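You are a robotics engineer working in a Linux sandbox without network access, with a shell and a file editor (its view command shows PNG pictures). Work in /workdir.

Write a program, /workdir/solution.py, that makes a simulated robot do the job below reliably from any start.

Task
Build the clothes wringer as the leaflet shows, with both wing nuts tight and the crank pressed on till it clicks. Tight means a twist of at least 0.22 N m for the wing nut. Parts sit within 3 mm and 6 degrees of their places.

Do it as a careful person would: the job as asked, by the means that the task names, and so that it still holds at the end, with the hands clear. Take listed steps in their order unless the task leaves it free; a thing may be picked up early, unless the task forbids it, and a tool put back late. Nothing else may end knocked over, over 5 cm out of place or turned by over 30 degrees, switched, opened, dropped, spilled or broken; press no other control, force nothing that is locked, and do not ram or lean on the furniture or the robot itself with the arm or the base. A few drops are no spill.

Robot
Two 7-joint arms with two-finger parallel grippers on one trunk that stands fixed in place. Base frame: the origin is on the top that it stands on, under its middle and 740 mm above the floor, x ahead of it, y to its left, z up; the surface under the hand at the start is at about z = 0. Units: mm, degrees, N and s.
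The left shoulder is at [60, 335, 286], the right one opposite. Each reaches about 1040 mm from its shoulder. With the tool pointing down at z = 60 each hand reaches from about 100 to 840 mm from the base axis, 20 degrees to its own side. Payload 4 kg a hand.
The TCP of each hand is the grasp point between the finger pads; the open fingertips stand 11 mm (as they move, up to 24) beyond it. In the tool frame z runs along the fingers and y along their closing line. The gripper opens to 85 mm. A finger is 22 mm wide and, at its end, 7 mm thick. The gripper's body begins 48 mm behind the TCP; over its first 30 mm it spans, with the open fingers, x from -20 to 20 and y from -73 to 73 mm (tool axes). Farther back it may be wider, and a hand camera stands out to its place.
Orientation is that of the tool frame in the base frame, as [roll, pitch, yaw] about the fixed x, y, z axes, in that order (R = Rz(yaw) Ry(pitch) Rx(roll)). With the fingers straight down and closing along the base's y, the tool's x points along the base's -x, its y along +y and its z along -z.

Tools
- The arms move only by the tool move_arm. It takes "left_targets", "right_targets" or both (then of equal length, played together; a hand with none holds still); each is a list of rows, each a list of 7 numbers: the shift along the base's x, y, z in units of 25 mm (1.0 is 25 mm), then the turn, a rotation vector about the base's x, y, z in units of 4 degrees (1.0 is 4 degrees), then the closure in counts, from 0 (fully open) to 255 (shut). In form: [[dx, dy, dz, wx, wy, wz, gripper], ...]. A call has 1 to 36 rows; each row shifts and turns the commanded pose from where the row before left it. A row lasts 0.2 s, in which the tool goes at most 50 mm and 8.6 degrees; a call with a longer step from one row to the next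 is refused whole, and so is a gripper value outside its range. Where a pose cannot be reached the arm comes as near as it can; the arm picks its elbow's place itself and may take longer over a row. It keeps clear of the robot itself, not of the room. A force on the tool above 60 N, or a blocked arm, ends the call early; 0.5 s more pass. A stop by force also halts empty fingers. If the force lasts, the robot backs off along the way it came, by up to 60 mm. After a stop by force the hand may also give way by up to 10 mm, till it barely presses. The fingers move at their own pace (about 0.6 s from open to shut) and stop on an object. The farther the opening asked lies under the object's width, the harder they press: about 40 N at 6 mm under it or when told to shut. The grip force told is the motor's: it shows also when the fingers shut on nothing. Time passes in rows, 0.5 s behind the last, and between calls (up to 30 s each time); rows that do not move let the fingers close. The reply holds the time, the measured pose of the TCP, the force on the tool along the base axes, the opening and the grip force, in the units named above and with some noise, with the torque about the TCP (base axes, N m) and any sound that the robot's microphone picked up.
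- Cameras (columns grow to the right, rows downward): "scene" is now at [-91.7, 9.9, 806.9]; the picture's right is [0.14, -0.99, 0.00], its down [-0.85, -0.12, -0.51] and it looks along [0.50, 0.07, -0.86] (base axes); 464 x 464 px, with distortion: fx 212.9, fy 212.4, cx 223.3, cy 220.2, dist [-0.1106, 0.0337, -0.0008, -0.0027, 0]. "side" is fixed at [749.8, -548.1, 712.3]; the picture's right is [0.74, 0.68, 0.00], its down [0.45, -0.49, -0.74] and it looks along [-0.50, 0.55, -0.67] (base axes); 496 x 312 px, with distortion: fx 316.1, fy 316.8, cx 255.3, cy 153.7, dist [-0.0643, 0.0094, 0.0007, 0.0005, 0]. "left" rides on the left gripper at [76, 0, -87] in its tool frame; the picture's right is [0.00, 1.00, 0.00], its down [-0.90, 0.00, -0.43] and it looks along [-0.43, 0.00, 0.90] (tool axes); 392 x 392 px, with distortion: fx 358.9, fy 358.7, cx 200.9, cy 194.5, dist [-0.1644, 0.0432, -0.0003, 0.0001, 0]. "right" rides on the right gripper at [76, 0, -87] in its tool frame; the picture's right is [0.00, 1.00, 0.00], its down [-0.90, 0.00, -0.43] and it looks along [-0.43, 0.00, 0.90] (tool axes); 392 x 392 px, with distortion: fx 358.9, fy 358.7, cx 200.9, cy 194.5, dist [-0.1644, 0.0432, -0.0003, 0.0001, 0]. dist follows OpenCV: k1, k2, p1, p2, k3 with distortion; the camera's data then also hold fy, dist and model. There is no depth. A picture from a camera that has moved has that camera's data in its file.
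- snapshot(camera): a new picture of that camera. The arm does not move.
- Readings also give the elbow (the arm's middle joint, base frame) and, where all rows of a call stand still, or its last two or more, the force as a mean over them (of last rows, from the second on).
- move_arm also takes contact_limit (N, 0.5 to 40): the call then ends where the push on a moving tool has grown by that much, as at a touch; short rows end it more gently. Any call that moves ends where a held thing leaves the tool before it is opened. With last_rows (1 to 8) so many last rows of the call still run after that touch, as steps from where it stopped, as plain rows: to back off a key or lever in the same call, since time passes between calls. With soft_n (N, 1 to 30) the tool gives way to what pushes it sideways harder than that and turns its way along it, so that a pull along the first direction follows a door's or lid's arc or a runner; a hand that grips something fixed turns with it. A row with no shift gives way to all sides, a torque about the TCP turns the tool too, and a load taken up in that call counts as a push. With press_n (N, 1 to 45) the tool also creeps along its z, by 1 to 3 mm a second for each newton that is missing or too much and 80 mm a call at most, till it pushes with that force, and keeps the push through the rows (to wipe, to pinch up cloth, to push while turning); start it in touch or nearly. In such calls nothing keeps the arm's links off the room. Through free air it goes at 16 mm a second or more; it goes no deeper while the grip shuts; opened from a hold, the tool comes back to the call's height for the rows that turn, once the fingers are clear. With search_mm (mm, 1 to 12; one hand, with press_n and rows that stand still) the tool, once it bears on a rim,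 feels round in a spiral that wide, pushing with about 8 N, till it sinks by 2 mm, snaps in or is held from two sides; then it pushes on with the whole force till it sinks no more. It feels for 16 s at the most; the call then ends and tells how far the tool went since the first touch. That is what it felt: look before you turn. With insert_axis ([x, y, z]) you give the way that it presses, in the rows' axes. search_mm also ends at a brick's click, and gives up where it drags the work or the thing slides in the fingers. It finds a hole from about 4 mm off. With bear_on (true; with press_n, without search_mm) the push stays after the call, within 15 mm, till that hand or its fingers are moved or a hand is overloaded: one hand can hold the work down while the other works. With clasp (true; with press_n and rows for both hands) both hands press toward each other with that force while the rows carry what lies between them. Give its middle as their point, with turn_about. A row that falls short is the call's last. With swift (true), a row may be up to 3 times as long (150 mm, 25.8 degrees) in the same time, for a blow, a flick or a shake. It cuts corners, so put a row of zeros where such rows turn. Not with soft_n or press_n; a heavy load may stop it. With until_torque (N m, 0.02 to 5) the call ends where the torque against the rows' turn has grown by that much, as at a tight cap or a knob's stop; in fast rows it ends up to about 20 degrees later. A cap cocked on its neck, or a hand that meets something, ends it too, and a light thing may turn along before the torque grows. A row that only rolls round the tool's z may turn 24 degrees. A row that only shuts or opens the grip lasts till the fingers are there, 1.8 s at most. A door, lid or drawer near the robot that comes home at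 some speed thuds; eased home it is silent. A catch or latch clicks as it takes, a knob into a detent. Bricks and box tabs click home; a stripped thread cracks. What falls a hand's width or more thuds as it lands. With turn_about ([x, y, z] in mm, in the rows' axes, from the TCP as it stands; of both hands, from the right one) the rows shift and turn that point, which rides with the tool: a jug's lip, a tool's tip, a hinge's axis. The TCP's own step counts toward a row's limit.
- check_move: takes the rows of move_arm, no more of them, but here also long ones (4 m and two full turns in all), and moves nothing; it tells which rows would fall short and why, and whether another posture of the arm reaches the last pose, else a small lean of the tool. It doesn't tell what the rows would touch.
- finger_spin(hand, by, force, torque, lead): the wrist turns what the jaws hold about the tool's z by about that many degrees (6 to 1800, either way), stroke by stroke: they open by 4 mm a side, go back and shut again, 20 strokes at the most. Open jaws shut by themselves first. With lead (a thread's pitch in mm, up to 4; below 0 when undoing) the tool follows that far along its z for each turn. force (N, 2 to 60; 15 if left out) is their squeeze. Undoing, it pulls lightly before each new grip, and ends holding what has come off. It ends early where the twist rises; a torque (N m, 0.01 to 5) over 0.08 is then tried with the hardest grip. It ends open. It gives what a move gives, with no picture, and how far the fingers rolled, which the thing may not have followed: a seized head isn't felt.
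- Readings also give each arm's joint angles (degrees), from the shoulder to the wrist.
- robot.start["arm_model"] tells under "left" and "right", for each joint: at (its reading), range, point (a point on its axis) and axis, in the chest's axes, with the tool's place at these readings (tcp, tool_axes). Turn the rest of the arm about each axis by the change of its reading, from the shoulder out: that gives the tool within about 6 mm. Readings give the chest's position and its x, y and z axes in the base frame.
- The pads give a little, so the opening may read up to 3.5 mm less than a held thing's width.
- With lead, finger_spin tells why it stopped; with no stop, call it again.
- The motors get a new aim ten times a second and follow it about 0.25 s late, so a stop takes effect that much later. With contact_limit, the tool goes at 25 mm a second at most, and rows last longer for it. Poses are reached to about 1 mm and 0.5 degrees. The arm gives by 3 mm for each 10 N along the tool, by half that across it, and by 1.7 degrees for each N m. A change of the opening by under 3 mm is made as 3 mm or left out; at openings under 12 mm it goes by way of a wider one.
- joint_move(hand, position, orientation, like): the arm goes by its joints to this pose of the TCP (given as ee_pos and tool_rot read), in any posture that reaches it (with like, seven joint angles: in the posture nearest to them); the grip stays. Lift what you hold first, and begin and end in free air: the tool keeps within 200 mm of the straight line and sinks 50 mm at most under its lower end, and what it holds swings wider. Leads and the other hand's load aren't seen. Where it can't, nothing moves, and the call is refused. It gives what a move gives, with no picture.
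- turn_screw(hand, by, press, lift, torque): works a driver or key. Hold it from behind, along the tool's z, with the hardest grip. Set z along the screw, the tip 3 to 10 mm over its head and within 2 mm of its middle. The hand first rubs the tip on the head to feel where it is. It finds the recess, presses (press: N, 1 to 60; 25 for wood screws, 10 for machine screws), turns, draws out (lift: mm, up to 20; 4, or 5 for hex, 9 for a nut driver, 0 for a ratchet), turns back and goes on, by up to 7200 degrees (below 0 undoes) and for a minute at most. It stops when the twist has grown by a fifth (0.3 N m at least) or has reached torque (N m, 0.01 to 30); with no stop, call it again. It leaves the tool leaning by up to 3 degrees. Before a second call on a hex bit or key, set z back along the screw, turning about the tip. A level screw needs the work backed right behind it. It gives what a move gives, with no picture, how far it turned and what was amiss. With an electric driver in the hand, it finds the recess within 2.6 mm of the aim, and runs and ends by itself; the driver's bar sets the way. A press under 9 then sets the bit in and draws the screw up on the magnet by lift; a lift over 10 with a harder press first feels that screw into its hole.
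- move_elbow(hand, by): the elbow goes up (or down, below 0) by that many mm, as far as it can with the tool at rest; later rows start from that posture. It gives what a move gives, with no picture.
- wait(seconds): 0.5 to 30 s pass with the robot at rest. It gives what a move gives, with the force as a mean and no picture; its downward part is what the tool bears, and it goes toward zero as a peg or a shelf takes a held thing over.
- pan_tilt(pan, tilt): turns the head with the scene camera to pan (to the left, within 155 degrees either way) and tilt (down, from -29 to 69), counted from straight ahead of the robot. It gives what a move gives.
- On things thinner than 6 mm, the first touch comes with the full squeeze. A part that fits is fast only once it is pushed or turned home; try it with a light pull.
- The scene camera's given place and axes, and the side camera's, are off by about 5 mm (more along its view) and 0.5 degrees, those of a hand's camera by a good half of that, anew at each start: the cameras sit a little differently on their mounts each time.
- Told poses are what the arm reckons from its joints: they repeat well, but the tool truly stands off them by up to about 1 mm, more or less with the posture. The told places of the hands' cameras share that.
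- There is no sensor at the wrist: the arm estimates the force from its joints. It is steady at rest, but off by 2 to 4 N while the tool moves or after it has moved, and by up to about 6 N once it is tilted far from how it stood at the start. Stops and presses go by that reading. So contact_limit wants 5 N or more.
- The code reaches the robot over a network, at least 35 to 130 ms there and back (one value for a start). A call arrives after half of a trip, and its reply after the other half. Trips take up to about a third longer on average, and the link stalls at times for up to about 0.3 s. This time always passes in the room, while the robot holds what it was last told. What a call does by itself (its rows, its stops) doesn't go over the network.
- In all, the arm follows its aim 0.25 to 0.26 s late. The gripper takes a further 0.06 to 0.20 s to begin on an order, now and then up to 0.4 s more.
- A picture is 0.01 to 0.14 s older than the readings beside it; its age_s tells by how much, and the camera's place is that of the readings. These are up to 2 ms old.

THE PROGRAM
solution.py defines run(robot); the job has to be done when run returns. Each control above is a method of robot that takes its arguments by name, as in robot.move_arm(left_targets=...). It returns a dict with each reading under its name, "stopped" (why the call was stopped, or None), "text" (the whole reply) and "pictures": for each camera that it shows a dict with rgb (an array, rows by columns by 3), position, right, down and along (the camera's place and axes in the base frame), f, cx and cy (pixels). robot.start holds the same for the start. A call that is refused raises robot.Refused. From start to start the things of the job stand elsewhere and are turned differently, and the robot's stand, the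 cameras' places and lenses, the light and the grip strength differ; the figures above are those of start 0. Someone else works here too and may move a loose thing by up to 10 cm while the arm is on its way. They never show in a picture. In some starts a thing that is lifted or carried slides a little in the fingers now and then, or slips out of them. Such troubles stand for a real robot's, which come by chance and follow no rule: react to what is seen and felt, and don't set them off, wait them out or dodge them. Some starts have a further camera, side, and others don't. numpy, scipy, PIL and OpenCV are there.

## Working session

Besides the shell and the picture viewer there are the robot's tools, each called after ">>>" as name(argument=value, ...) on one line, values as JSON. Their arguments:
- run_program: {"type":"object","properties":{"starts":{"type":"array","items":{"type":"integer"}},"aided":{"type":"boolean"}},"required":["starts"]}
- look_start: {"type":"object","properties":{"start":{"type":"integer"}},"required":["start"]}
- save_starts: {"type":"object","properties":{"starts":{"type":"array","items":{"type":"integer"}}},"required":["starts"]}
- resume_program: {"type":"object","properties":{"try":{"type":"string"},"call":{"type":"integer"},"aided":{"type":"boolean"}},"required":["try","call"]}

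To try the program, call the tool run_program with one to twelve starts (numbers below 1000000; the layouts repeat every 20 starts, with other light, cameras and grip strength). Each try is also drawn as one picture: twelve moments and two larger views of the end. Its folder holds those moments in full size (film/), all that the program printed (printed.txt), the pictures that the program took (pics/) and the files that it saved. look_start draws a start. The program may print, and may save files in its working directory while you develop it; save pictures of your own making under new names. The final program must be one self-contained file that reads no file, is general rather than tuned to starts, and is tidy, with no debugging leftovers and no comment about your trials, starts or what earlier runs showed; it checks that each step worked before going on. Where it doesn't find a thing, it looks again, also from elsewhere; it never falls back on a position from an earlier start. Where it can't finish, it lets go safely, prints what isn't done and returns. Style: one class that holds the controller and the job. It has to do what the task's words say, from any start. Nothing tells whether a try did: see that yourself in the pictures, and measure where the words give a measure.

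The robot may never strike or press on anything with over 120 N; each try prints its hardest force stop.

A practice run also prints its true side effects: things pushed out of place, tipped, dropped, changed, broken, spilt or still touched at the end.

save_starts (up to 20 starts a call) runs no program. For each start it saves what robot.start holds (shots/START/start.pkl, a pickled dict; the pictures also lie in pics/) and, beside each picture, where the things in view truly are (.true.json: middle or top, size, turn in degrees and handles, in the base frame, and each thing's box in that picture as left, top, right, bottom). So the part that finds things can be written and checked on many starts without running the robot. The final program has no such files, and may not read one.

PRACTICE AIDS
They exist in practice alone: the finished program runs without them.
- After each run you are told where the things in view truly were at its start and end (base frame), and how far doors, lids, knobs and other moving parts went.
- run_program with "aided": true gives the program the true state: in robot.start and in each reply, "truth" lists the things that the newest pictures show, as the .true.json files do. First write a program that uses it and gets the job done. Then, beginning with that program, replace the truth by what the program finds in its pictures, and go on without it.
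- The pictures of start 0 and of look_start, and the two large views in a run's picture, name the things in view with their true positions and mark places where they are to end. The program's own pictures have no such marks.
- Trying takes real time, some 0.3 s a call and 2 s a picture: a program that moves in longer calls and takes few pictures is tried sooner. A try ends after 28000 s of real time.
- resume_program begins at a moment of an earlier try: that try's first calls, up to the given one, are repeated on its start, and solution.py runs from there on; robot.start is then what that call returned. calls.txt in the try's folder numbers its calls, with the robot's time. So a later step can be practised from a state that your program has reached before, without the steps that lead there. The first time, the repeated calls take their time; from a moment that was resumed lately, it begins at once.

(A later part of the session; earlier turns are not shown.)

```bash
cd /workdir && sed -n 480,860p solution.py
```

```text
MERIT = np.array([1.0, 0.6, 0.0])  # the weights of edges and of colour


def camera_of(picture):
    camera = np.eye(4)
    camera[:3] = np.c_[picture["right"], picture["down"], picture["along"], picture["position"]]
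    return camera


def make_view(picture, tool, mount, opening, table):
    """A hand camera's picture, with the poses of the tool and the camera; table is the table's tint."""
    rgb = picture["rgb"].astype(np.float32)
    tone = cv2.GaussianBlur(rgb / 255, (0, 0), 0.7)
    view = SimpleNamespace(
        rgb=rgb, tool=tool, camera=tool @ mount, blockers=[(finger_shape(round(opening)), tool)],
        tint=tint(255 * tone) - table, likenesses={}, fingers=np.zeros(rgb.shape[:2], np.float32),
        slopes=[cv2.Scharr(tone, cv2.CV_32F, *order, scale=1 / 32) for order in ((1, 0), (0, 1))],
        level=cv2.GaussianBlur(norm(tone), (0, 0), 3) + 0.25 * np.median(norm(tone)),
        focal=np.array([picture["f"], picture.get("fy", picture["f"])]),
        centre=np.array([picture["cx"], picture["cy"]]), dist=np.array(picture.get("dist", np.zeros(5)), float))
    for solid in finger_solids(opening):
        pixels = project(view, apply(tool, solid[:, None] * 0.5 + solid * 0.5).reshape(-1, 3))
        cv2.fillConvexPoly(view.fingers, cv2.convexHull(pixels.astype(np.int32)), 1.0)
    return view


def project(view, points, camera=None):
    """Pixels of base-frame points; points outside the field of view land far outside the picture."""
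    local = apply(inv(view.camera if camera is None else camera), points)
    flat = local[..., :2] / np.maximum(local[..., 2:], 1.0)
    x, y = flat[..., 0], flat[..., 1]
    k1, k2, p1, p2, k3 = view.dist
    r2 = np.minimum(x * x + y * y, 1.2)
    bent = flat * (1 + r2 * (k1 + r2 * (k2 + r2 * k3)))[..., None]
    bent += np.stack([2 * p1 * x * y + p2 * (r2 + 2 * x * x), p1 * (r2 + 2 * y * y) + 2 * p2 * x * y], -1)
    return np.clip(bent * view.focal + view.centre, -3000, 3000)


def at_height(view, pixels, z):
    """Where the rays of these pixels meet the level z."""
    matrix = np.array([[view.focal[0], 0, view.centre[0]], [0, view.focal[1], view.centre[1]], [0, 0, 1]])
    flat = cv2.undistortPoints(np.array(pixels, float).reshape(-1, 1, 2), matrix, view.dist)[:, 0]
    rays = np.c_[flat, np.ones(len(flat))] @ view.camera[:3, :3].T
    return view.camera[:3, 3] + rays * (z - view.camera[2, 3]) / np.minimum(rays[:, 2:], -0.05)


def in_picture(view, pixels, margin=3):
    return np.all((pixels > margin) & (pixels < np.array(view.rgb.shape[1::-1]) - 1 - margin), axis=-1)


def sample(image, pixels):
    pixels = pixels.astype(np.float32)
    return cv2.remap(image, pixels[..., 0], pixels[..., 1], cv2.INTER_LINEAR, borderMode=cv2.BORDER_REPLICATE)


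def hidden(shape, pose, points, eye):
    """Which of the base-frame points the shape hides from the eye."""
    back = inv(pose)
    points, eye = apply(back, points), apply(back, eye)
    result = np.zeros(len(points), bool)
    for planes in shape.planes:
        near = points @ planes[:, :3].T + planes[:, 3] + 0.15
        rise = planes[:, :3] @ eye + planes[:, 3] + 0.15 - near
        cross = -near / np.where(np.abs(rise) < 1e-9, 1e-9, rise)
        result |= np.where(rise < 0, cross, 0).max(1).clip(0) < np.where(rise >= 0, cross, 1).min(1).clip(None, 1)
    return result


def in_sight(view, points, others):
    """Which of the points are in the picture and hidden neither by the fingers nor by the other things."""
    seen = in_picture(view, project(view, points))
    for shape, pose in [*view.blockers, *others]:
        seen[seen] = ~hidden(shape, pose, points[seen], view.camera[:3, 3])
    return seen


def seen_edges(view, shape, pose, others=()):
    """Edge points of the shape that the view shows: own-frame points, their pixels and normals in the picture."""
    sight = apply(inv(pose), view.camera[:3, 3]) - shape.point
    front_a, front_b = (sight * shape.face_a).sum(1) > 0, (sight * shape.face_b).sum(1) > 0
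    index = np.flatnonzero((front_a != front_b) | (front_a & shape.sharp))
    index = index[in_sight(view, apply(pose, shape.point[index]), [(shape, pose), *others])]
    points = shape.point[index]
    pixels = project(view, apply(pose, points))
    along = project(view, apply(pose, points + shape.tangent[index])) - pixels
    keep = norm(along) > 0.25 * view.focal[0] / norm(sight[index])
    return points[keep], pixels[keep], (along[:, ::-1] * [1, -1] / norm(along)[:, None].clip(1e-6))[keep]


def edge_strength(view, pixels, normals):
    """Colour change across the given normals, less the change along the edge."""
    right, down = (sample(slope, pixels) for slope in view.slopes)
    nx, ny = normals[..., :1], normals[..., 1:]
    return (norm(right * nx + down * ny) - 0.7 * norm(down * nx - right * ny)).clip(0)


def nearest_edges(view, pixels, normals, reach):
    """Distance along each normal to the picture's best edge within reach, and a weight for it."""
    steps = np.arange(-reach - 1, reach + 1.01, 0.5)
    strength = edge_strength(view, pixels[:, None] + steps[:, None] * normals[:, None], normals[:, None])
    strength /= sample(view.level, pixels[:, None])
    before, middle, after = strength[:, :-2], strength[:, 1:-1], strength[:, 2:]
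    merit = np.where((middle >= before) & (middle > after), middle / (middle + 0.02), 0)
    best = (merit * np.exp(-0.5 * (steps[1:-1] / (0.8 * reach)) ** 2)).argmax(1)
    before, middle, after, merit = (a[np.arange(len(best)), best] for a in (before, middle, after, merit))
    fraction = 0.5 * (before - after) / np.minimum(before - 2 * middle + after, -1e-6)
    return steps[1:-1][best] + 0.5 * fraction.clip(-1, 1), merit ** 2


def fit(scene, slack, start=None, reaches=(8, 6, 4, 3, 2, 2)):
    """Finds the numbers for which scene(numbers), a list of (view, camera pose, shape, pose, other things),
    lies on the pictures' edges. slack is how far each number may be from zero."""
    slack = np.array(slack, float)
    numbers = np.zeros(len(slack)) if start is None else np.array(start, float)
    for reach in reaches:
        marks = []
        for view, camera, shape, pose, others in scene(numbers):
            view.camera = camera
            points, pixels, normals = seen_edges(view, shape, pose, others)
            offset, weight = nearest_edges(view, pixels, normals, reach) if len(points) else (np.zeros(0),) * 2
            marks.append((points, pixels + offset[:, None] * normals, normals, weight))

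        def misses(values):
            return np.concatenate([((project(view, apply(pose, points), camera) - found) * normals).sum(1)
                                   for (view, camera, _, pose, _), (points, found, normals, _)
                                   in zip(scene(values), marks)])

        weight = np.concatenate([mark[3] for mark in marks])
        miss = misses(numbers)
        slope = np.stack([(misses(numbers + 0.01 * unit) - miss) / 0.01 for unit in np.eye(len(slack))], 1)
        step = np.zeros(len(slack))
        for _ in range(5):
            trust = 0.25 * weight / (1 + ((miss + slope @ step) / (0.3 * reach)) ** 2)
            step = -np.linalg.solve(slope.T @ (slope * trust[:, None]) + np.diag(slack ** -2.0),
                                    slope.T @ (miss * trust) + numbers / slack ** 2)
        numbers = numbers + step
    return numbers


def edge_hits(view, shape, pose, others):
    """For each of the shape's visible edge points, whether it lies on an edge of the picture."""
    _, pixels, normals = seen_edges(view, shape, pose, others)
    offset, weight = nearest_edges(view, pixels, normals, 2) if len(pixels) else (np.zeros(0),) * 2
    return (np.abs(offset) < 1.2) & (weight > 0.15)


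def agreement(view, shape, pose, others=()):
    """Share of the shape's visible edges that the picture shows."""
    hits = edge_hits(view, shape, pose, others)
    return hits.sum() / max(len(hits), 16)


def tint(rgb):
    """Logarithms of red over green, of blue over green and of green."""
    red, green, blue = np.moveaxis(np.log(rgb + 4), -1, 0)
    return np.stack([red - green, blue - green, green], -1)


def nearness(tints, anchors):
    return np.max([np.exp(-0.5 * (((tints - anchor) / (0.06, 0.08, 0.35)) ** 2).sum(-1)) for anchor in anchors], axis=0)


def commonest_tint(rgb):
    tints = tint(cv2.GaussianBlur(rgb.astype(np.float32), (0, 0), 1.5)).reshape(-1, 3)
    commonest = np.median(tints, axis=0)
    for _ in range(10):
        commonest = np.average(tints, axis=0, weights=nearness(tints, [commonest]))
    return commonest


def likeness(view, colours):
    """For each pixel, how surely it has one of these tints, which are counted from the table's."""
    if id(colours) not in view.likenesses:
        wanted = nearness(view.tint, colours)
        share = wanted / (wanted + nearness(view.tint, WOOD) + 0.03)
        view.likenesses[id(colours)] = (share * (view.fingers < 0.5)).astype(np.float32)
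    return view.likenesses[id(colours)]


def evidence(views, part, pose, others):
    """The shares of the part's visible edges and of its colour that the pictures show at this pose, and the number
    of these edge points."""
    core = apply(pose, part.core)
    hits = np.concatenate([edge_hits(view, part, pose, others) for view in views])
    tints = np.concatenate([sample(likeness(view, part.colours), project(view, core[None]))[0, in_sight(view, core, others)]
                            for view in views])
    return np.array([hits.sum() / max(len(hits), 30), tints.sum() / max(len(tints), 20), max(len(hits), 30)])


def outline_match(view, like, rest, points):
    """How well the likeness fills the outline and stays out of its surroundings; points are rows of rest.points."""
    pixels = project(view, points)
    seen = in_picture(view, pixels) & (sample(view.fingers, pixels) < 0.5)
    value = sample(like, pixels) * seen
    on, off = rest.on, ~rest.on
    return (value[:, on].sum(1) / np.maximum(seen[:, on].sum(1), 0.8 * on.sum())
            - 0.7 * value[:, off].sum(1) / np.maximum(seen[:, off].sum(1), 1))


def refine(views, shape, pose, slack, others=(), reaches=(8, 6, 4, 3, 2, 2)):
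    """The pose near the given one that fits the pictures best."""
    return about(pose, fit(lambda n: [(v, v.camera, shape, about(pose, n), others) for v in views], slack, reaches=reaches))


def best_pose(views, part, starts, slack, others, twins=()):
    """The pose near any of the starts that the pictures bear out best. Given several pictures, the best poses are
    also shaken out of any false fit, and tried with the twins, turns that leave the outline much the same."""
    def polished(start):
        pose = start @ nudge(fit(lambda n: [(v, v.camera, part, start @ nudge(n), others) for v in views], slack))
        edges, colour, count = evidence(views, part, pose, others)
        return (edges - 0.5) * count / usual + MERIT[1] * colour + 0.06 * (pose[2, :3] @ part.rests[0].pose[2, :3] > 0.9), pose

    usual = evidence(views, part, starts[0], others)[2]
    rng, ranking = np.random.default_rng(0), [polished(start) for start in starts]
    for _ in range(3 if len(views) > 1 else 0):
        ranking = sorted(ranking, key=lambda entry: -entry[0])[:4]
        ranking += [polished(pose @ change) for _, pose in ranking
                    for change in [*twins, *map(nudge, rng.normal(0, slack, (4, 6)))]]
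    return max(ranking, key=lambda entry: entry[0])[1]


def make_thing(name, pose, odd=False):
    """A loose part; odd means that it leans on something or can roll."""
    part = PARTS[name]
    return SimpleNamespace(name=name, part=part, pose=pose, odd=odd, middle=apply(pose, part.core.mean(0)),
                           rest=max(part.rests, key=lambda rest: rest.pose[2, :3] @ pose[2, :3]))


def tilt_slack(thing):
    return 120 / thing.part.radius if thing.odd or thing.part is CRANK else 0.2


def settled(thing):
    """The thing's pose without any tilt that the way it rests does not allow."""
    if thing.odd:
        return thing.pose
    yaw = heading((thing.pose @ inv(thing.rest.pose))[:3, 0])
    return shift(*thing.pose[:3, 3]) @ turn(Z, yaw) @ shift(*-thing.rest.pose[:3, 3]) @ thing.rest.pose


def relocate(views, thing, others, moves=((0, 0, 0),), sink=1.0):
    """Renews a loose thing's pose, trying it at each of the moves; gives how well the last picture agrees.
    A small thing's height shows poorly, so it is drawn toward the nearest floor."""
    tilt = tilt_slack(thing)
    poses = [refine(views, thing.part, shift(*move) @ settled(thing), [3, 3, sink, tilt, tilt, 4], others) for move in moves]
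    thing.pose = max(poses, key=lambda pose: sum(agreement(view, thing.part, pose, others) for view in views))
    if len(views) > 1 and thing.part.radius < 30:
        errors = LEVELS - apply(thing.pose, thing.part.corners)[:, 2].min()
        weights, sight = np.exp(-errors ** 2 / 2), (views[-1].camera - thing.pose)[:3, 3]
        thing.pose = shift(*sight / sight[2] * 0.8 * (errors @ weights) / (weights.sum() + 0.02)) @ thing.pose
    return agreement(views[-1], thing.part, thing.pose, others)


def guesses(view, like, rest, pixel, floor):
    """The poses near a pixel at which the outline matches best: for each fitting turn one, or a row of three."""
    centre = at_height(view, [pixel], floor + rest.middle[2])[0]
    steps = np.linspace(-1, 1, 5 if rest.radius < 60 else 9) * (2 + 0.15 * rest.radius)
    shifts = np.array([centre + (a, b, 0) for a in steps for b in steps])
    yaws = np.linspace(0, 360, int(24 + 0.4 * rest.radius) // 2 * 2, endpoint=False)
    turned = [turn(Z, yaw) @ shift(*-rest.middle) for yaw in yaws]
    points = np.array([apply(t, rest.points) for t in turned])[:, None] + shifts[:, None]
    match = outline_match(view, like, rest, points.reshape(-1, OUTLINE_POINTS, 3)).reshape(len(yaws), -1)
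    best = match.max(1)
    peaks = np.flatnonzero((best >= np.roll(best, 1)) & (best > np.roll(best, -1)))
    return [(best[i], shift(*shifts[match[i].argmax()]) @ turned[i] @ rest.pose @ shift(along), rest)
            for i in peaks[np.argsort(-best[peaks])][:5] for along in ((0,) if rest.radius < 60 else (0, -8, 8))]


def search(view, name, others, floor, near=None):
    """Sightings of a part that lies loose at about this height, anywhere or near a point; the others are known."""
    part = PARTS[name]
    like = likeness(view, part.colours).copy()
    for pixels in (project(view, apply(pose, shape.point)) for shape, pose in others if shape is LEAFLET):
        if in_picture(view, pixels).any():
            cv2.fillConvexPoly(like, cv2.convexHull(pixels[norm(pixels) < 3000].astype(np.int32)), 0.0)
    size = 0.55 * part.radius * view.focal[0] / max(view.camera[2, 3] - floor, 100)
    mass = cv2.GaussianBlur(cv2.resize(like, None, fx=0.5, fy=0.5, interpolation=cv2.INTER_AREA), (0, 0), size / 2)
    rows, columns = np.nonzero((mass == cv2.dilate(mass, np.ones((9, 9)))) & (mass > 0.05))
    pixels = 2 * np.c_[columns, rows][np.argsort(-mass[rows, columns])] + 0.5
    if len(pixels):
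        points = at_height(view, pixels, floor + 17)
        close = near is None or norm((points - near)[:, :2]) < 35 + 0.4 * part.radius
        pixels = pixels[in_sight(view, points, others) & close]
    sightings = []
    for pixel in pixels[:10]:
        options = [guess for rest in part.rests for guess in guesses(view, like, rest, pixel, floor)]
        for match, pose, rest in options:
            if match > max(0.2, *(0.6 * option[0] for option in options)):
                thing = make_thing(name, refine([view], part, pose, [4, 4, 1, 0.3, 0.3, 8], reaches=(6, 4, 3, 2, 2)))
                points = apply(thing.pose @ inv(rest.pose), rest.points)
                match = agreement(view, part, thing.pose, others) + 0.6 * outline_match(view, like, rest, points[None])[0]
                shown = in_sight(view, points[rest.on], others).mean()
                thing.score = match * min(shown + 0.15, 1) + 0.1 * (len(part.rests) > 1 and rest is part.rests[0])
                sightings.append(thing)
    return sorted(sightings, key=lambda sighting: -sighting.score)


def triangulated(views, eye, thing):
    """A sighting moved along the line from the eye, and a long one pitched, till its outline fits all the views."""
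    sight = (eye - thing.middle) / norm(eye - thing.middle)
    pitches = (0, 6, -6, 14, -14, 24, -24, 36, -36) if thing.part.radius > 60 else (0,)
    poses = [shift(*thing.middle + distance * sight) @ turn(level(thing.pose)[:3, 1], pitch) @ shift(*-thing.middle) @ thing.pose
             for pitch in pitches for distance in range(-24, 25, 3)]
    points = np.array([apply(pose @ inv(thing.rest.pose), thing.rest.points) for pose in poses])
    return poses[np.argmax(sum(outline_match(view, likeness(view, thing.part.colours), thing.rest, points) for view in views))]


def righted(name, pose):
    """Of the poses at which the part looks the same, the most upright."""
    twins = range(0, 360, 1) if "roller" in name else (0, 180) if "block" in name else (0,)
    return max((pose @ turn(X, roll) for roll in twins), key=lambda twin: twin[2, 2])


def locate(views, name, others, floors, near):
    """The loose part near a point, however it lies, from pictures taken from several sides; None if it is not there."""
    part, starts = PARTS[name], []
    for view, floor in product(views, floors):
        for thing in search(view, name, others, floor, near)[:8]:
            starts += [thing.pose, triangulated(views, view.camera[:3, 3], thing)]
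    starts = sorted(starts, key=lambda pose: -evidence(views, part, pose, others) @ MERIT)[:30]
    if not starts:
        return None
    tilt, flip = 3 + 200 / part.radius, shift(z=np.ptp(part.corners[:, 2]) + 2 * part.corners[:, 2].min()) @ turn(X, 180)
    pose = best_pose(views, part, starts, [2 + part.radius / 40, 2, 2, tilt, tilt / 1.5, tilt / 1.5], others, [flip])
    thing = make_thing(name, righted(name, pose))
    askew = norm(apply(settled(thing), part.corners) - apply(thing.pose, part.corners)).max()
    thing.odd = askew > 1.8 or part is NUT and thing.rest is not part.rests[0]
    shown = evidence(views, part, pose, others)
    return thing if shown @ MERIT > 0.8 and shown[2] > 0.25 * evidence(views, part, pose, ())[2] else None


def track_frame(views, frame, built):
    """The pose of the frame, which stood at this one and may have been pushed; built lists its (part, place)s."""
    def fitted(pose):
        return [(part, pose @ place) for part, place in built]

    def match(view, pose):
        points = apply(frame, FRAME.core)
        bare = ~np.any([hidden(*other, points, view.camera[:3, 3]) for other in fitted(frame)] + [points[:, 2] < 0], axis=0)
        pixels = project(view, apply(pose, FRAME.core[bare]) + shifts[:, None])
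        seen = in_picture(view, pixels) & (sample(view.fingers, pixels) < 0.5)
        return ((sample(likeness(view, FRAME.colours), pixels) - 0.4) * seen).sum(1)

    shifts, starts = np.array(list(product(range(-114, 115, 6), range(-114, 115, 6), [0]))), []
    for turned in (frame @ turn(Z, yaw) for yaw in range(-32, 33, 4)):
        matches = sum(match(view, turned) for view in views)
        starts.append((matches.max(), shift(*shifts[matches.argmax()]) @ turned))
    starts = [frame] + [start for _, start in sorted(starts, key=lambda entry: -entry[0])[:3]]
    poses = [refine(views, FRAME, start, [4, 4, 0.01, 0.01, 0.01, 3], fitted(start)) for start in starts]
    shown = [evidence(views, FRAME, pose, fitted(pose))[0] for pose in poses]
    return poses[np.argmax(shown)] if max(shown) > 0.45 else None


def find_leaflet(views):
    """The leaflet's stand as a list of one obstacle: a wide pale face whose foot is turned to the robot."""
    grid = np.stack(np.meshgrid(np.arange(100, 700, 4.0), np.arange(-700, 700, 4.0), 0, indexing="ij"), -1)[:, :, 0]
    pale = np.full(grid.shape[:2], np.nan, np.float32)
    for view in views:
        pixels = project(view, grid)
        seen = in_picture(view, pixels) & (sample(view.fingers, pixels) < 0.5)
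        pale[seen] = np.fmax(pale, sample(likeness(view, PAPER), pixels))[seen]
    band = cv2.blur(np.nan_to_num(pale, nan=0.4), (105, 5))
    rise = band[5:] - 0.7 * band[:-5]
    row, column = np.unravel_index(rise.argmax(), rise.shape)
    return [(LEAFLET, shift(*grid[row + 2, column]))] if rise.max() > 0.5 else []


def in_hand(view, part, held, others=()):
    """The part's pose in the tool's frame, near the given one: it can sink and tip between the pads."""
    axes = shift(z=15) @ turn(Y, np.degrees(np.arctan2(-view.tool[2, 0], -view.tool[2, 2])))

    def moved(six):
        return axes @ nudge(six) @ inv(axes) @ held
    return moved(fit(lambda six: [(view, view.camera, part, view.tool @ moved(six), others)], [0.8, 0.3, 3, 0.3, 2, 0.4],
                     reaches=(12, 10, 8, 6, 4, 3, 2, 2)))


# ---------------------------------------------------------------- the controller and the job

SURE, LIKELY, FINE = 1.0, 0.55, (5, 4, 3, 2, 2)
```

```bash
cd /workdir && sed -n 860,1260p solution.py
```

```text
SURE, LIKELY, FINE = 1.0, 0.55, (5, 4, 3, 2, 2)
SURVEY = [("left", 400), ("left", 200), ("right", -400), ("right", -200), ("right", 0)]
SURVEY_SHIFTS = [(330, 0), (250, 60), (430, -60), (330, 120), (500, 0)]


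def require(condition, trouble):
    if not condition:
        raise RuntimeError(trouble)


def cheapest(options, cost, surcharge, limit=np.inf):
    """The least total under the limit and its option; the surcharge is worked out only where it can matter."""
    best = limit, None
    for price, option in sorted(((cost(option), option) for option in options), key=lambda entry: entry[0]):
        if price < best[0]:
            best = min(best, (price + surcharge(option), option), key=lambda entry: entry[0])
    return best


class Wringer:
    """One hand works at a time, by its own camera, while the other waits at the side."""

    def __init__(self, robot):
        self.robot = robot
        self.state = robot.start
        self.hand = "right"
        self.aim = self.tool()
        self.closure = dict.fromkeys(SIDE, 0)
        self.told = {hand: inv(self.tool(hand)) @ camera_of(robot.start["pictures"][hand]) for hand in SIDE}
        self.mount = dict(self.told)
        self.table, self.latest, self.frames, self.berths = {}, {}, {}, {}
        self.fixtures = list(ROBOT)
        self.todo = list(STEPS)
        self.built, self.loose, self.shunned, self.blanks, self.laid = [], [], [], [], []
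        self.load = None
        self.clicked = False
        self.attempt = 0

    # ------------------------------------------------------------ moving

    def reading(self, name):
        return self.state[f"{self.hand}_{name}"]

    def tool(self, hand=None):
        hand = hand or self.hand
        pose = shift(*self.state[hand + "_ee_pos"])
        pose[:3, :3] = Rotation.from_euler("xyz", self.state[hand + "_tool_rot"], degrees=True).as_matrix()
        return pose

    def follow(self, poses, **options):
        """Runs the tool through the poses; False where something stopped it."""
        for begin in range(0, len(poses), 36):
            way = [self.aim] + poses[begin:begin + 36]
            rows = [[*((b - a)[:3, 3] / 25), *(six_of(b @ inv(a))[3:] / 4), self.closure[self.hand]]
                    for a, b in zip(way, way[1:])]
            self.state = self.robot.move_arm(**{self.hand + "_targets": np.array(rows).tolist()}, **options)
            miss = six_of(inv(way[-1]) @ self.tool())
            tracking = not self.state["stopped"] and norm(miss) < 2
            self.aim = way[-1] @ nudge(miss * (0.3 if tracking else 1))
            self.clicked |= any(sound in self.state["text"].partition("heard")[2] for sound in ("snap", "click"))
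            require(not self.load or self.gripping(), "it slipped out of the fingers")
            if self.state["stopped"]:
                return False
        return True

    def route(self, goal, step):
        """Poses on the straight way, turning the way round that the last joint allows."""
        hand, start = self.hand, self.aim
        guess = easy_yaw(hand, start) - SIDE[hand] * self.reading("joint angles")[6]
        first = guess + wrap(yaw_of(start) - guess)
        last = easy_yaw(hand, goal) + wrap(yaw_of(goal) - easy_yaw(hand, goal))
        if norm(six_of(inv(start) @ goal)[3:]) < 45 and norm((goal - start)[:2, 3]) < 100:
            last = first + wrap(last - first)
        a, b = np.r_[start[:3, 3], first, lean_of(start)], np.r_[goal[:3, 3], last, lean_of(goal)]
        count = int(np.ceil(max(norm((b - a)[:3]) / step, (abs(last - first) + norm((b - a)[4:])) / 8, 1)))
        return [tool_at(v[:3], v[3], v[4:]) for v in np.linspace(a, b, count + 1)[1:]]

    def move(self, goal, step=25.0, **options):
        return self.follow(self.route(goal, step) + [goal], **options)

    def drag(self, goals):
        """Takes the tool through the goals against a resistance, aiming ahead by as much as the arm gives."""
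        aim, ahead = self.aim, np.zeros(3)
        for goal in goals:
            self.aim, aim = aim, shift(*ahead) @ goal
            self.move(aim, 3)
            ahead = np.clip(ahead + (goal - self.tool())[:3, 3], -7, 7)

    def rise(self, z=TRAVEL, step=25.0):
        if self.aim[2, 3] < z - 3:
            self.move(shift(z=z - self.aim[2, 3]) @ self.aim, step)

    def raise_elbow(self):
        """Brings the elbow up, and undoes any half turn that the shoulder's joints have taken against each other."""
        hand = self.hand
        self.state = self.robot.move_elbow(hand=hand, by=300)
        joints = self.reading("joint angles")
        if abs(joints[0]) > 110 or abs(joints[2]) > 70:
            swing = -SIDE[hand] * heading(wrist_from_shoulder(hand, self.aim))
            roll = -SIDE[hand] * wrap(yaw_of(self.aim) - easy_yaw(hand, self.aim))
            with suppress(self.robot.Refused):
                self.state = self.robot.joint_move(hand=hand, position=self.reading("ee_pos"),
                                                   orientation=self.reading("tool_rot"), like=[swing, 10, 0, 90, 0, 80, roll])
        self.aim = self.tool()

    def aloft(self, goal):
        """A pose above the goal and above everything, with as much of the goal's lean as the arm manages there."""
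        point = [*goal[:2, 3], max(TRAVEL, goal[2, 3])]
        poses = [tool_at(point, yaw_of(goal), share * lean_of(goal)) for share in (1, 0.75, 0.5, 0.25)]
        return min(poses, key=lambda pose: max(strain(self.hand, pose), 0.9))

    def travel(self, goal):
        """Up, across above everything, and down to the goal; straight there where that is short and clear.
        A held part stays low as far as the way is clear."""
        def clear(pose):
            return self.room(pose, self.reading("opening")) > 18 and strain(self.hand, pose) < 0.9

        straight = self.route(goal, 25)
        if self.load and self.aim[2, 3] < 150:
            self.follow(list(takewhile(clear, self.route(shift(z=self.aim[2, 3] - goal[2, 3]) @ goal, 20))))
        elif not self.load and len(straight) < 10 and 90 < min(self.aim[2, 3], goal[2, 3]) < 285 and all(map(clear, straight)):
            if self.move(goal) and norm(six_of(inv(goal) @ self.aim)) < 5:
                return
        above = self.aloft(goal)
        for tolerance in (5, 5, 30):
            self.rise(above[2, 3])
            self.move(above, 25 if self.load else 35)
            self.raise_elbow()
            if norm(six_of(inv(above) @ self.aim)) < tolerance:
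                self.move(goal, **({"contact_limit": 20} if self.room(goal, self.reading("opening")) < 30 else {}))
                break
        require(norm(six_of(inv(goal) @ self.aim)) < 5, "the arm did not get there")

    def grip(self, opening):
        self.closure[self.hand] = int(np.clip(round(255 * (1 - opening / 85)), 0, 255))
        self.follow([self.aim] * 3)

    def gripping(self):
        return self.reading("grip_force") > 8

    def park(self):
        self.travel(tool_at([300, 520 * SIDE[self.hand], 360], 90 * SIDE[self.hand]))

    def switch(self):
        self.hand = OTHER[self.hand]
        self.aim = self.tool()

    def use(self, hand):
        if hand != self.hand:
            self.park()
            self.switch()

    # ------------------------------------------------------------ looking

    def look(self):
        picture = self.robot.snapshot(camera=self.hand)["pictures"][self.hand]
        if self.hand not in self.table:
            self.table[self.hand] = commonest_tint(picture["rgb"])
        tool = camera_of(picture) @ inv(self.told[self.hand])
        self.latest[self.hand] = make_view(picture, tool, self.mount[self.hand], self.reading("opening"), self.table[self.hand])
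        return self.latest[self.hand]

    def observe(self, part, pose):
        """Three pictures of a part at about this pose: from above and aslant from two sides."""
        middle, others = apply(pose, part.core.mean(0)), self.assembly() + self.fixtures
        points = apply(pose, part.point[::len(part.point) // 80])
        axes = (turn(Z, 25 * self.attempt) @ level(pose))[:3, :3]

        def cost(tool):
            return strain(self.hand, tool) + tool[2, 3] / 300 + norm(six_of(inv(self.aim) @ tool)[3:]) / 250

        def flaws(tool):
            view = SimpleNamespace(**{**vars(self.latest[self.hand]), "camera": tool @ self.mount[self.hand],
                                      "blockers": [(finger_shape(85), tool)]})
            return 3 * (self.room(tool, 85) < 20) + 4 * (1 - in_sight(view, points, others).mean())

        views = []
        for slants in ([0 * X], [24 * X, -24 * X], [24 * Y, -24 * Y]):
            tools = [shift(*middle) @ turn(axes @ slant) @ overhead((160 + 1.5 * part.radius + extra) * Z, yaw)
                     for slant, extra, yaw in product(slants, (0, 70, 140), range(0, 360, 30))]
            self.travel(cheapest(tools, cost, flaws)[1])
            views.append(self.look())
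        return views

    def survey(self, x, y):
        """Pictures of the whole table from above, by hand."""
        views = {hand: [] for hand in SIDE}
        for hand, side in sorted(SURVEY, key=lambda spot: spot[0] != self.hand):
            self.use(hand)
            self.travel(overhead([x, side + y * SIDE[hand], 440], 90 * SIDE[hand]))
            views[hand].append(self.look())
        return views

    def calibrate(self, frame):
        """Finds the camera's true place on the hand, and the frame's pose as this hand sees it, from three sides."""
        views = []
        for yaw in 90 * SIDE[self.hand] * np.array([1, 2, 3]):
            self.travel(tool_at([*(frame[:2, 3] - 45 * turn(Z, yaw)[:2, 0]), 300], yaw))
            views.append(self.look())
        pads = make_shape(pad_solids(85.2))
        bare = [SimpleNamespace(**{**vars(view), "blockers": []}) for view in views]

        def unpack(numbers):
            return self.told[self.hand] @ nudge(numbers[3:]), about(frame, [*numbers[:2], 0, 0, 0, numbers[2]])

        def scene(numbers):
            mount, pose = unpack(numbers)
            return ([(view, view.tool @ mount, FRAME, pose, ()) for view in views]
                    + [(view, view.tool @ mount, pads, view.tool, ()) for view in bare])

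        found = fit(scene, [6, 6, 3, 2, 2.5, 3.5, 0.2, 0.2, 0.2], reaches=(20, 16, 12, 8, 6, 4, 3, 2, 2))
        require(min(agreement(view, FRAME, pose, others) for view, _, _, pose, others in scene(found)[:3]) > 0.35,
                "the frame is not where it seemed to be")
        self.mount[self.hand], self.frames[self.hand] = unpack(found)

    def find_frame(self, views):
        """Finds the frame, or where it stands now."""
        if len(self.frames) == len(SIDE):
            frame = track_frame(views, self.frames[self.hand], self.built)
            require(frame is not None, "the frame is not to be seen")
            return self.note_frame(frame, 3)
        sightings = [sighting for view in views for sighting in search(view, "frame", self.fixtures, FLOORS[0])]
        require(sightings, "the frame is not to be seen")
        frame = level(max(sightings, key=lambda sighting: sighting.score).pose)
        frame[2, 3] = 0
        for hand in sorted(SIDE, key=lambda hand: hand != self.hand):
            self.use(hand)
            self.calibrate(frame)

    def note_frame(self, frame, least=1.8):
        """Enters the frame's pose for both hands, if it is clearly not where it was."""
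        change = level(frame @ inv(self.frames[self.hand]))
        change[2, 3] = 0
        corners = apply(self.frames[self.hand], FRAME.corners)
        if norm(apply(change, corners) - corners).mean() > least:
            self.frames = {hand: change @ pose for hand, pose in self.frames.items()}

    def look_round(self):
        """Finds the frame and all the parts that are still to be fitted; each attempt looks from other places.
        Clear sightings count first, then what was seen before, then mere likenesses at any height."""
        views = self.survey(*SURVEY_SHIFTS[max(self.attempt - 1, 0) % len(SURVEY_SHIFTS)])
        everything = views["left"] + views["right"]
        self.fixtures = ROBOT + (find_leaflet(everything) or self.fixtures[len(ROBOT):])
        self.find_frame(everything)
        for hand in SIDE:
            for view in views[hand]:
                view.camera = view.tool @ self.mount[hand]
        wanted, earlier, self.loose = [step.name for step in self.todo], self.loose, []

        def suspicion(thing):
            """It speaks against a sighting that it is on the frame or on another part, or has led nowhere before."""
            covering = any(old.name != thing.name and norm((apply(old.pose, old.part.core) - thing.middle)[:, :2]).min() < 8
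                           for old in self.loose)
            blanks = sum(name == thing.name and norm(middle - thing.middle) < 30 for name, middle in self.blanks)
            return 0.2 * self.on_frame(thing.middle) + 0.3 * (covering + blanks)

        def sightings(floors, least):
            found = [thing for name, view, floor in product(set(wanted), everything, floors)
                     for thing in search(view, name, self.assembly() + self.fixtures, floor)
                     if thing.score > least and floor in self.floors_at(thing.middle)]
            return sorted(found, key=lambda thing: suspicion(thing) - thing.score)

        def admit(things):
            for new in things:
                if new.name in wanted and all(norm(new.middle - old.middle) > 18 and (
                        new.name != old.name or gap(new.part, new.pose, old.part, old.pose) > -4) for old in self.loose):
                    wanted.remove(new.name)
                    self.loose.append(new)
                    self.berths.setdefault(new.name, shift(*new.pose[:2, 3], LEVELS[1]) @ turn(Z, heading(new.pose[:3, 0])))

        admit(thing for thing in sightings(FLOORS[:1], SURE) if not suspicion(thing))
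        admit(earlier)
        admit(sightings(FLOORS, LIKELY))

    def on_frame(self, point, margin=0):
        return all(abs(apply(inv(self.frames[self.hand]), point)[:2]) < np.add((122, 55), margin))

    def floors_at(self, point):
        """The heights at which a loose part may lie there."""
        return FLOORS if self.on_frame(point, 25) else FLOORS[:2]

    def inspect(self, thing):
        """The loose part as near pictures show it; it takes the place of what was known of it."""
        self.use("left" if thing.middle[1] > 0 else "right")
        views = self.observe(thing.part, thing.pose)
        self.forget(thing)
        others = self.assembly() + self.fixtures
        found = locate(views, thing.name, others, self.floors_at(thing.middle), thing.middle)
        return self.note(found) if found else self.doubt(thing, "it is not where it seemed to be")

    def doubt(self, thing, trouble):
        """Drops a sighting that has led nowhere; the next look round prefers others."""
        self.forget(thing)
        self.blanks.append((thing.name, thing.middle))
        raise RuntimeError(trouble)

    def note(self, thing):
        """Enters a loose part, in place of any of its kind that was thought to lie there."""
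        self.loose = [thing] + [old for old in self.loose if old.name != thing.name
                                or norm(old.middle - thing.middle) > thing.part.radius]
        return thing

    def forget(self, thing):
        self.loose = [other for other in self.loose if other is not thing]

    def assembly(self):
        frame = self.frames.get(self.hand)
        return [] if frame is None else [(FRAME, frame)] + [(part, frame @ place) for part, place in self.built]

    # ------------------------------------------------------------ choosing a hand and a hold

    def room(self, tool, opening, skip=None):
        """How far the hand and its load would be from the things around them."""
        things = self.assembly() + self.fixtures + [(t.part, t.pose) for t in self.loose if t is not skip]
        own = [(hand_shape(round(opening)), tool)] + ([(self.load.part, tool @ self.load.held)] if self.load else [])
        return min(gap(*mine, *thing) for mine, thing in product(own, things))

    def plan(self, things, holds, places, lifts, limit, steepest, hands=SIDE):
        """The easiest way to take one of the things to one of the places, which are (cost, pose in the frame)."""
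        @cache
        def taking(i, h):
            tool, width = things[i].pose @ holds[h].tool, holds[h].width + 11
            return 3 * np.exp(-min(self.room(backed(tool, up), width, things[i]) + up / 20 for up in (0, 30, 70)) / 2)

        @cache
        def putting(p, h):
            for lift in lifts:
                room = self.room(self.frames[self.hand] @ shift(z=lift) @ places[p][1] @ holds[h].tool,
                                 holds[h].width + 3, things[0])
                if room > 3:
                    break
            return 3 * np.exp(-room / 2) + (lift - lifts[0]) / 60, lift

        def surcharge(option):
            _, _, h, i, p = option
            return taking(i, h) + putting(p, h)[0] + limit * (putting(p, h)[0] > 3.5)

        options = []
        for hand, (h, hold), (i, thing) in product(hands, enumerate(holds), enumerate(things)):
            tool = thing.pose @ hold.tool
            cost = hold.cost + effort(hand, tool) + 0.05 * (hand != self.hand)
            if cost < limit and norm(lean_of(tool)) < steepest and taking(i, h) < 3:
                cost += 0.7 * sum(norm(six_of(inv(tool) @ failed)) < 15 for failed in self.shunned)
                options += [(cost + price + effort(hand, self.frames[hand] @ place @ hold.tool), hand, h, i, p)
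                            for p, (price, place) in enumerate(places)]
        cost, option = cheapest(options, lambda option: option[0], surcharge, limit)
        if not option:
            return None
        _, hand, h, i, p = option
        return SimpleNamespace(cost=cost, hand=hand, hold=holds[h], thing=things[i], place=places[p][1], lift=putting(p, h)[1])

    def plan_step(self, step, things):
        return self.plan(things, step.holds, [(0, step.seat @ way) for way in step.turns], step.lifts, 3.3, 55)

    def plan_laying_out(self, thing):
        places = self.open_places(thing.name, thing)
        return (self.plan([thing], firm_holds(thing.name), places, [8], 8, 70)
                or self.plan([thing], rough_holds(thing), places, [8], 10, 70))

    def plan_passing(self, load):
        """How the other hand can take the part out of this one and put it down upright."""
        offers = [tool_at(MEETING, yaw, -SIDE[self.hand] * lean * X) for yaw, lean in product(range(0, 360, 30), (45, 65, 85))]
        things = [make_thing(load.name, tool @ load.held) for tool in offers if strain(self.hand, tool) < 0.3]
        own = hand_shape(round(self.reading("opening")) + 14), inv(load.held)
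        holds = [hold for hold in firm_holds(load.name) if gap(*own, hand_shape(hold.width + 14), hold.tool) > 12]
        places = [(cost, place) for cost, place in self.open_places(load.name) if place[2, 2] > 0.9]
        return self.plan(things, holds, places, [8], 8, 70, [OTHER[self.hand]])

    def open_places(self, name, skip=None):
        """Where a part can be put down, as (cost, pose in the frame): a nut on the top bar, another small part
        where a large flat one lay, a large one where it or the top roller lay. Turns that were just used cost more,
        and so do crosswise ones in a narrow spot and places of the crank from which no hand could fit it."""
        part, frame, last = PARTS[name], self.frames[self.hand], STEPS[-1]
        fitting = [(hand, hold, min(effort(hand, frame @ last.seat @ way @ hold.tool) for way in last.turns))
                   for hand, hold in product(SIDE, last.holds)]

        def sequel(place):
            return min(4, *(cost + effort(hand, frame @ place @ hold.tool) for hand, hold, cost in fitting)) if part is CRANK else 0

        own, middle = ([(inv(frame) @ self.berths[other], 1)] for other in (name, "top roller"))
        flat = [(inv(frame) @ self.berths[other] @ shift(x), 0) for other in ("drip pan", "top bar") for x in (-30, 30)]
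        spots = ([(shift(z=NUT_SEAT), 0)] if part is NUT else own + flat if part is CRANK
                 else flat if part.radius < 60 else own + middle)
        places = [(cost + narrow * (yaw % 180 > 0), spot @ turn(Z, yaw) @ lie)
                  for (spot, narrow), yaw, (cost, lie) in product(spots, range(0, 360, 30), HANDLING[name][1])]
        return [(cost + sequel(place) + 1.5 * sum(abs(np.diag(inv(old) @ place)[:3]).min() > 0.9 for old in self.laid[-2:]), place)
                for cost, place in places if all(gap(part, frame @ place, t.part, t.pose) > 4 for t in self.loose if t is not skip)]

    def choose_crank_end(self):
        """Turns the frame's coordinates so that x points to the end at which the crank is easier to press on."""
        missing = {step.name for step in STEPS} - set(self.berths)
        require(not missing, "not to be seen: " + ", ".join(sorted(missing)))
        loose, costs = self.loose, []
        self.loose = [thing for thing in loose if thing.part is CRANK]
        self.built = [(step.part, step.seat) for step in STEPS[:-1]]
        ends = [self.frames, {hand: frame @ HALF_TURN for hand, frame in self.frames.items()}]
        for self.frames in ends:
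            plan = self.plan_step(STEPS[-1], self.loose)
            costs.append(plan.cost if plan else np.inf)
        self.frames, self.loose, self.built = ends[np.argmin(costs)], loose, []
```

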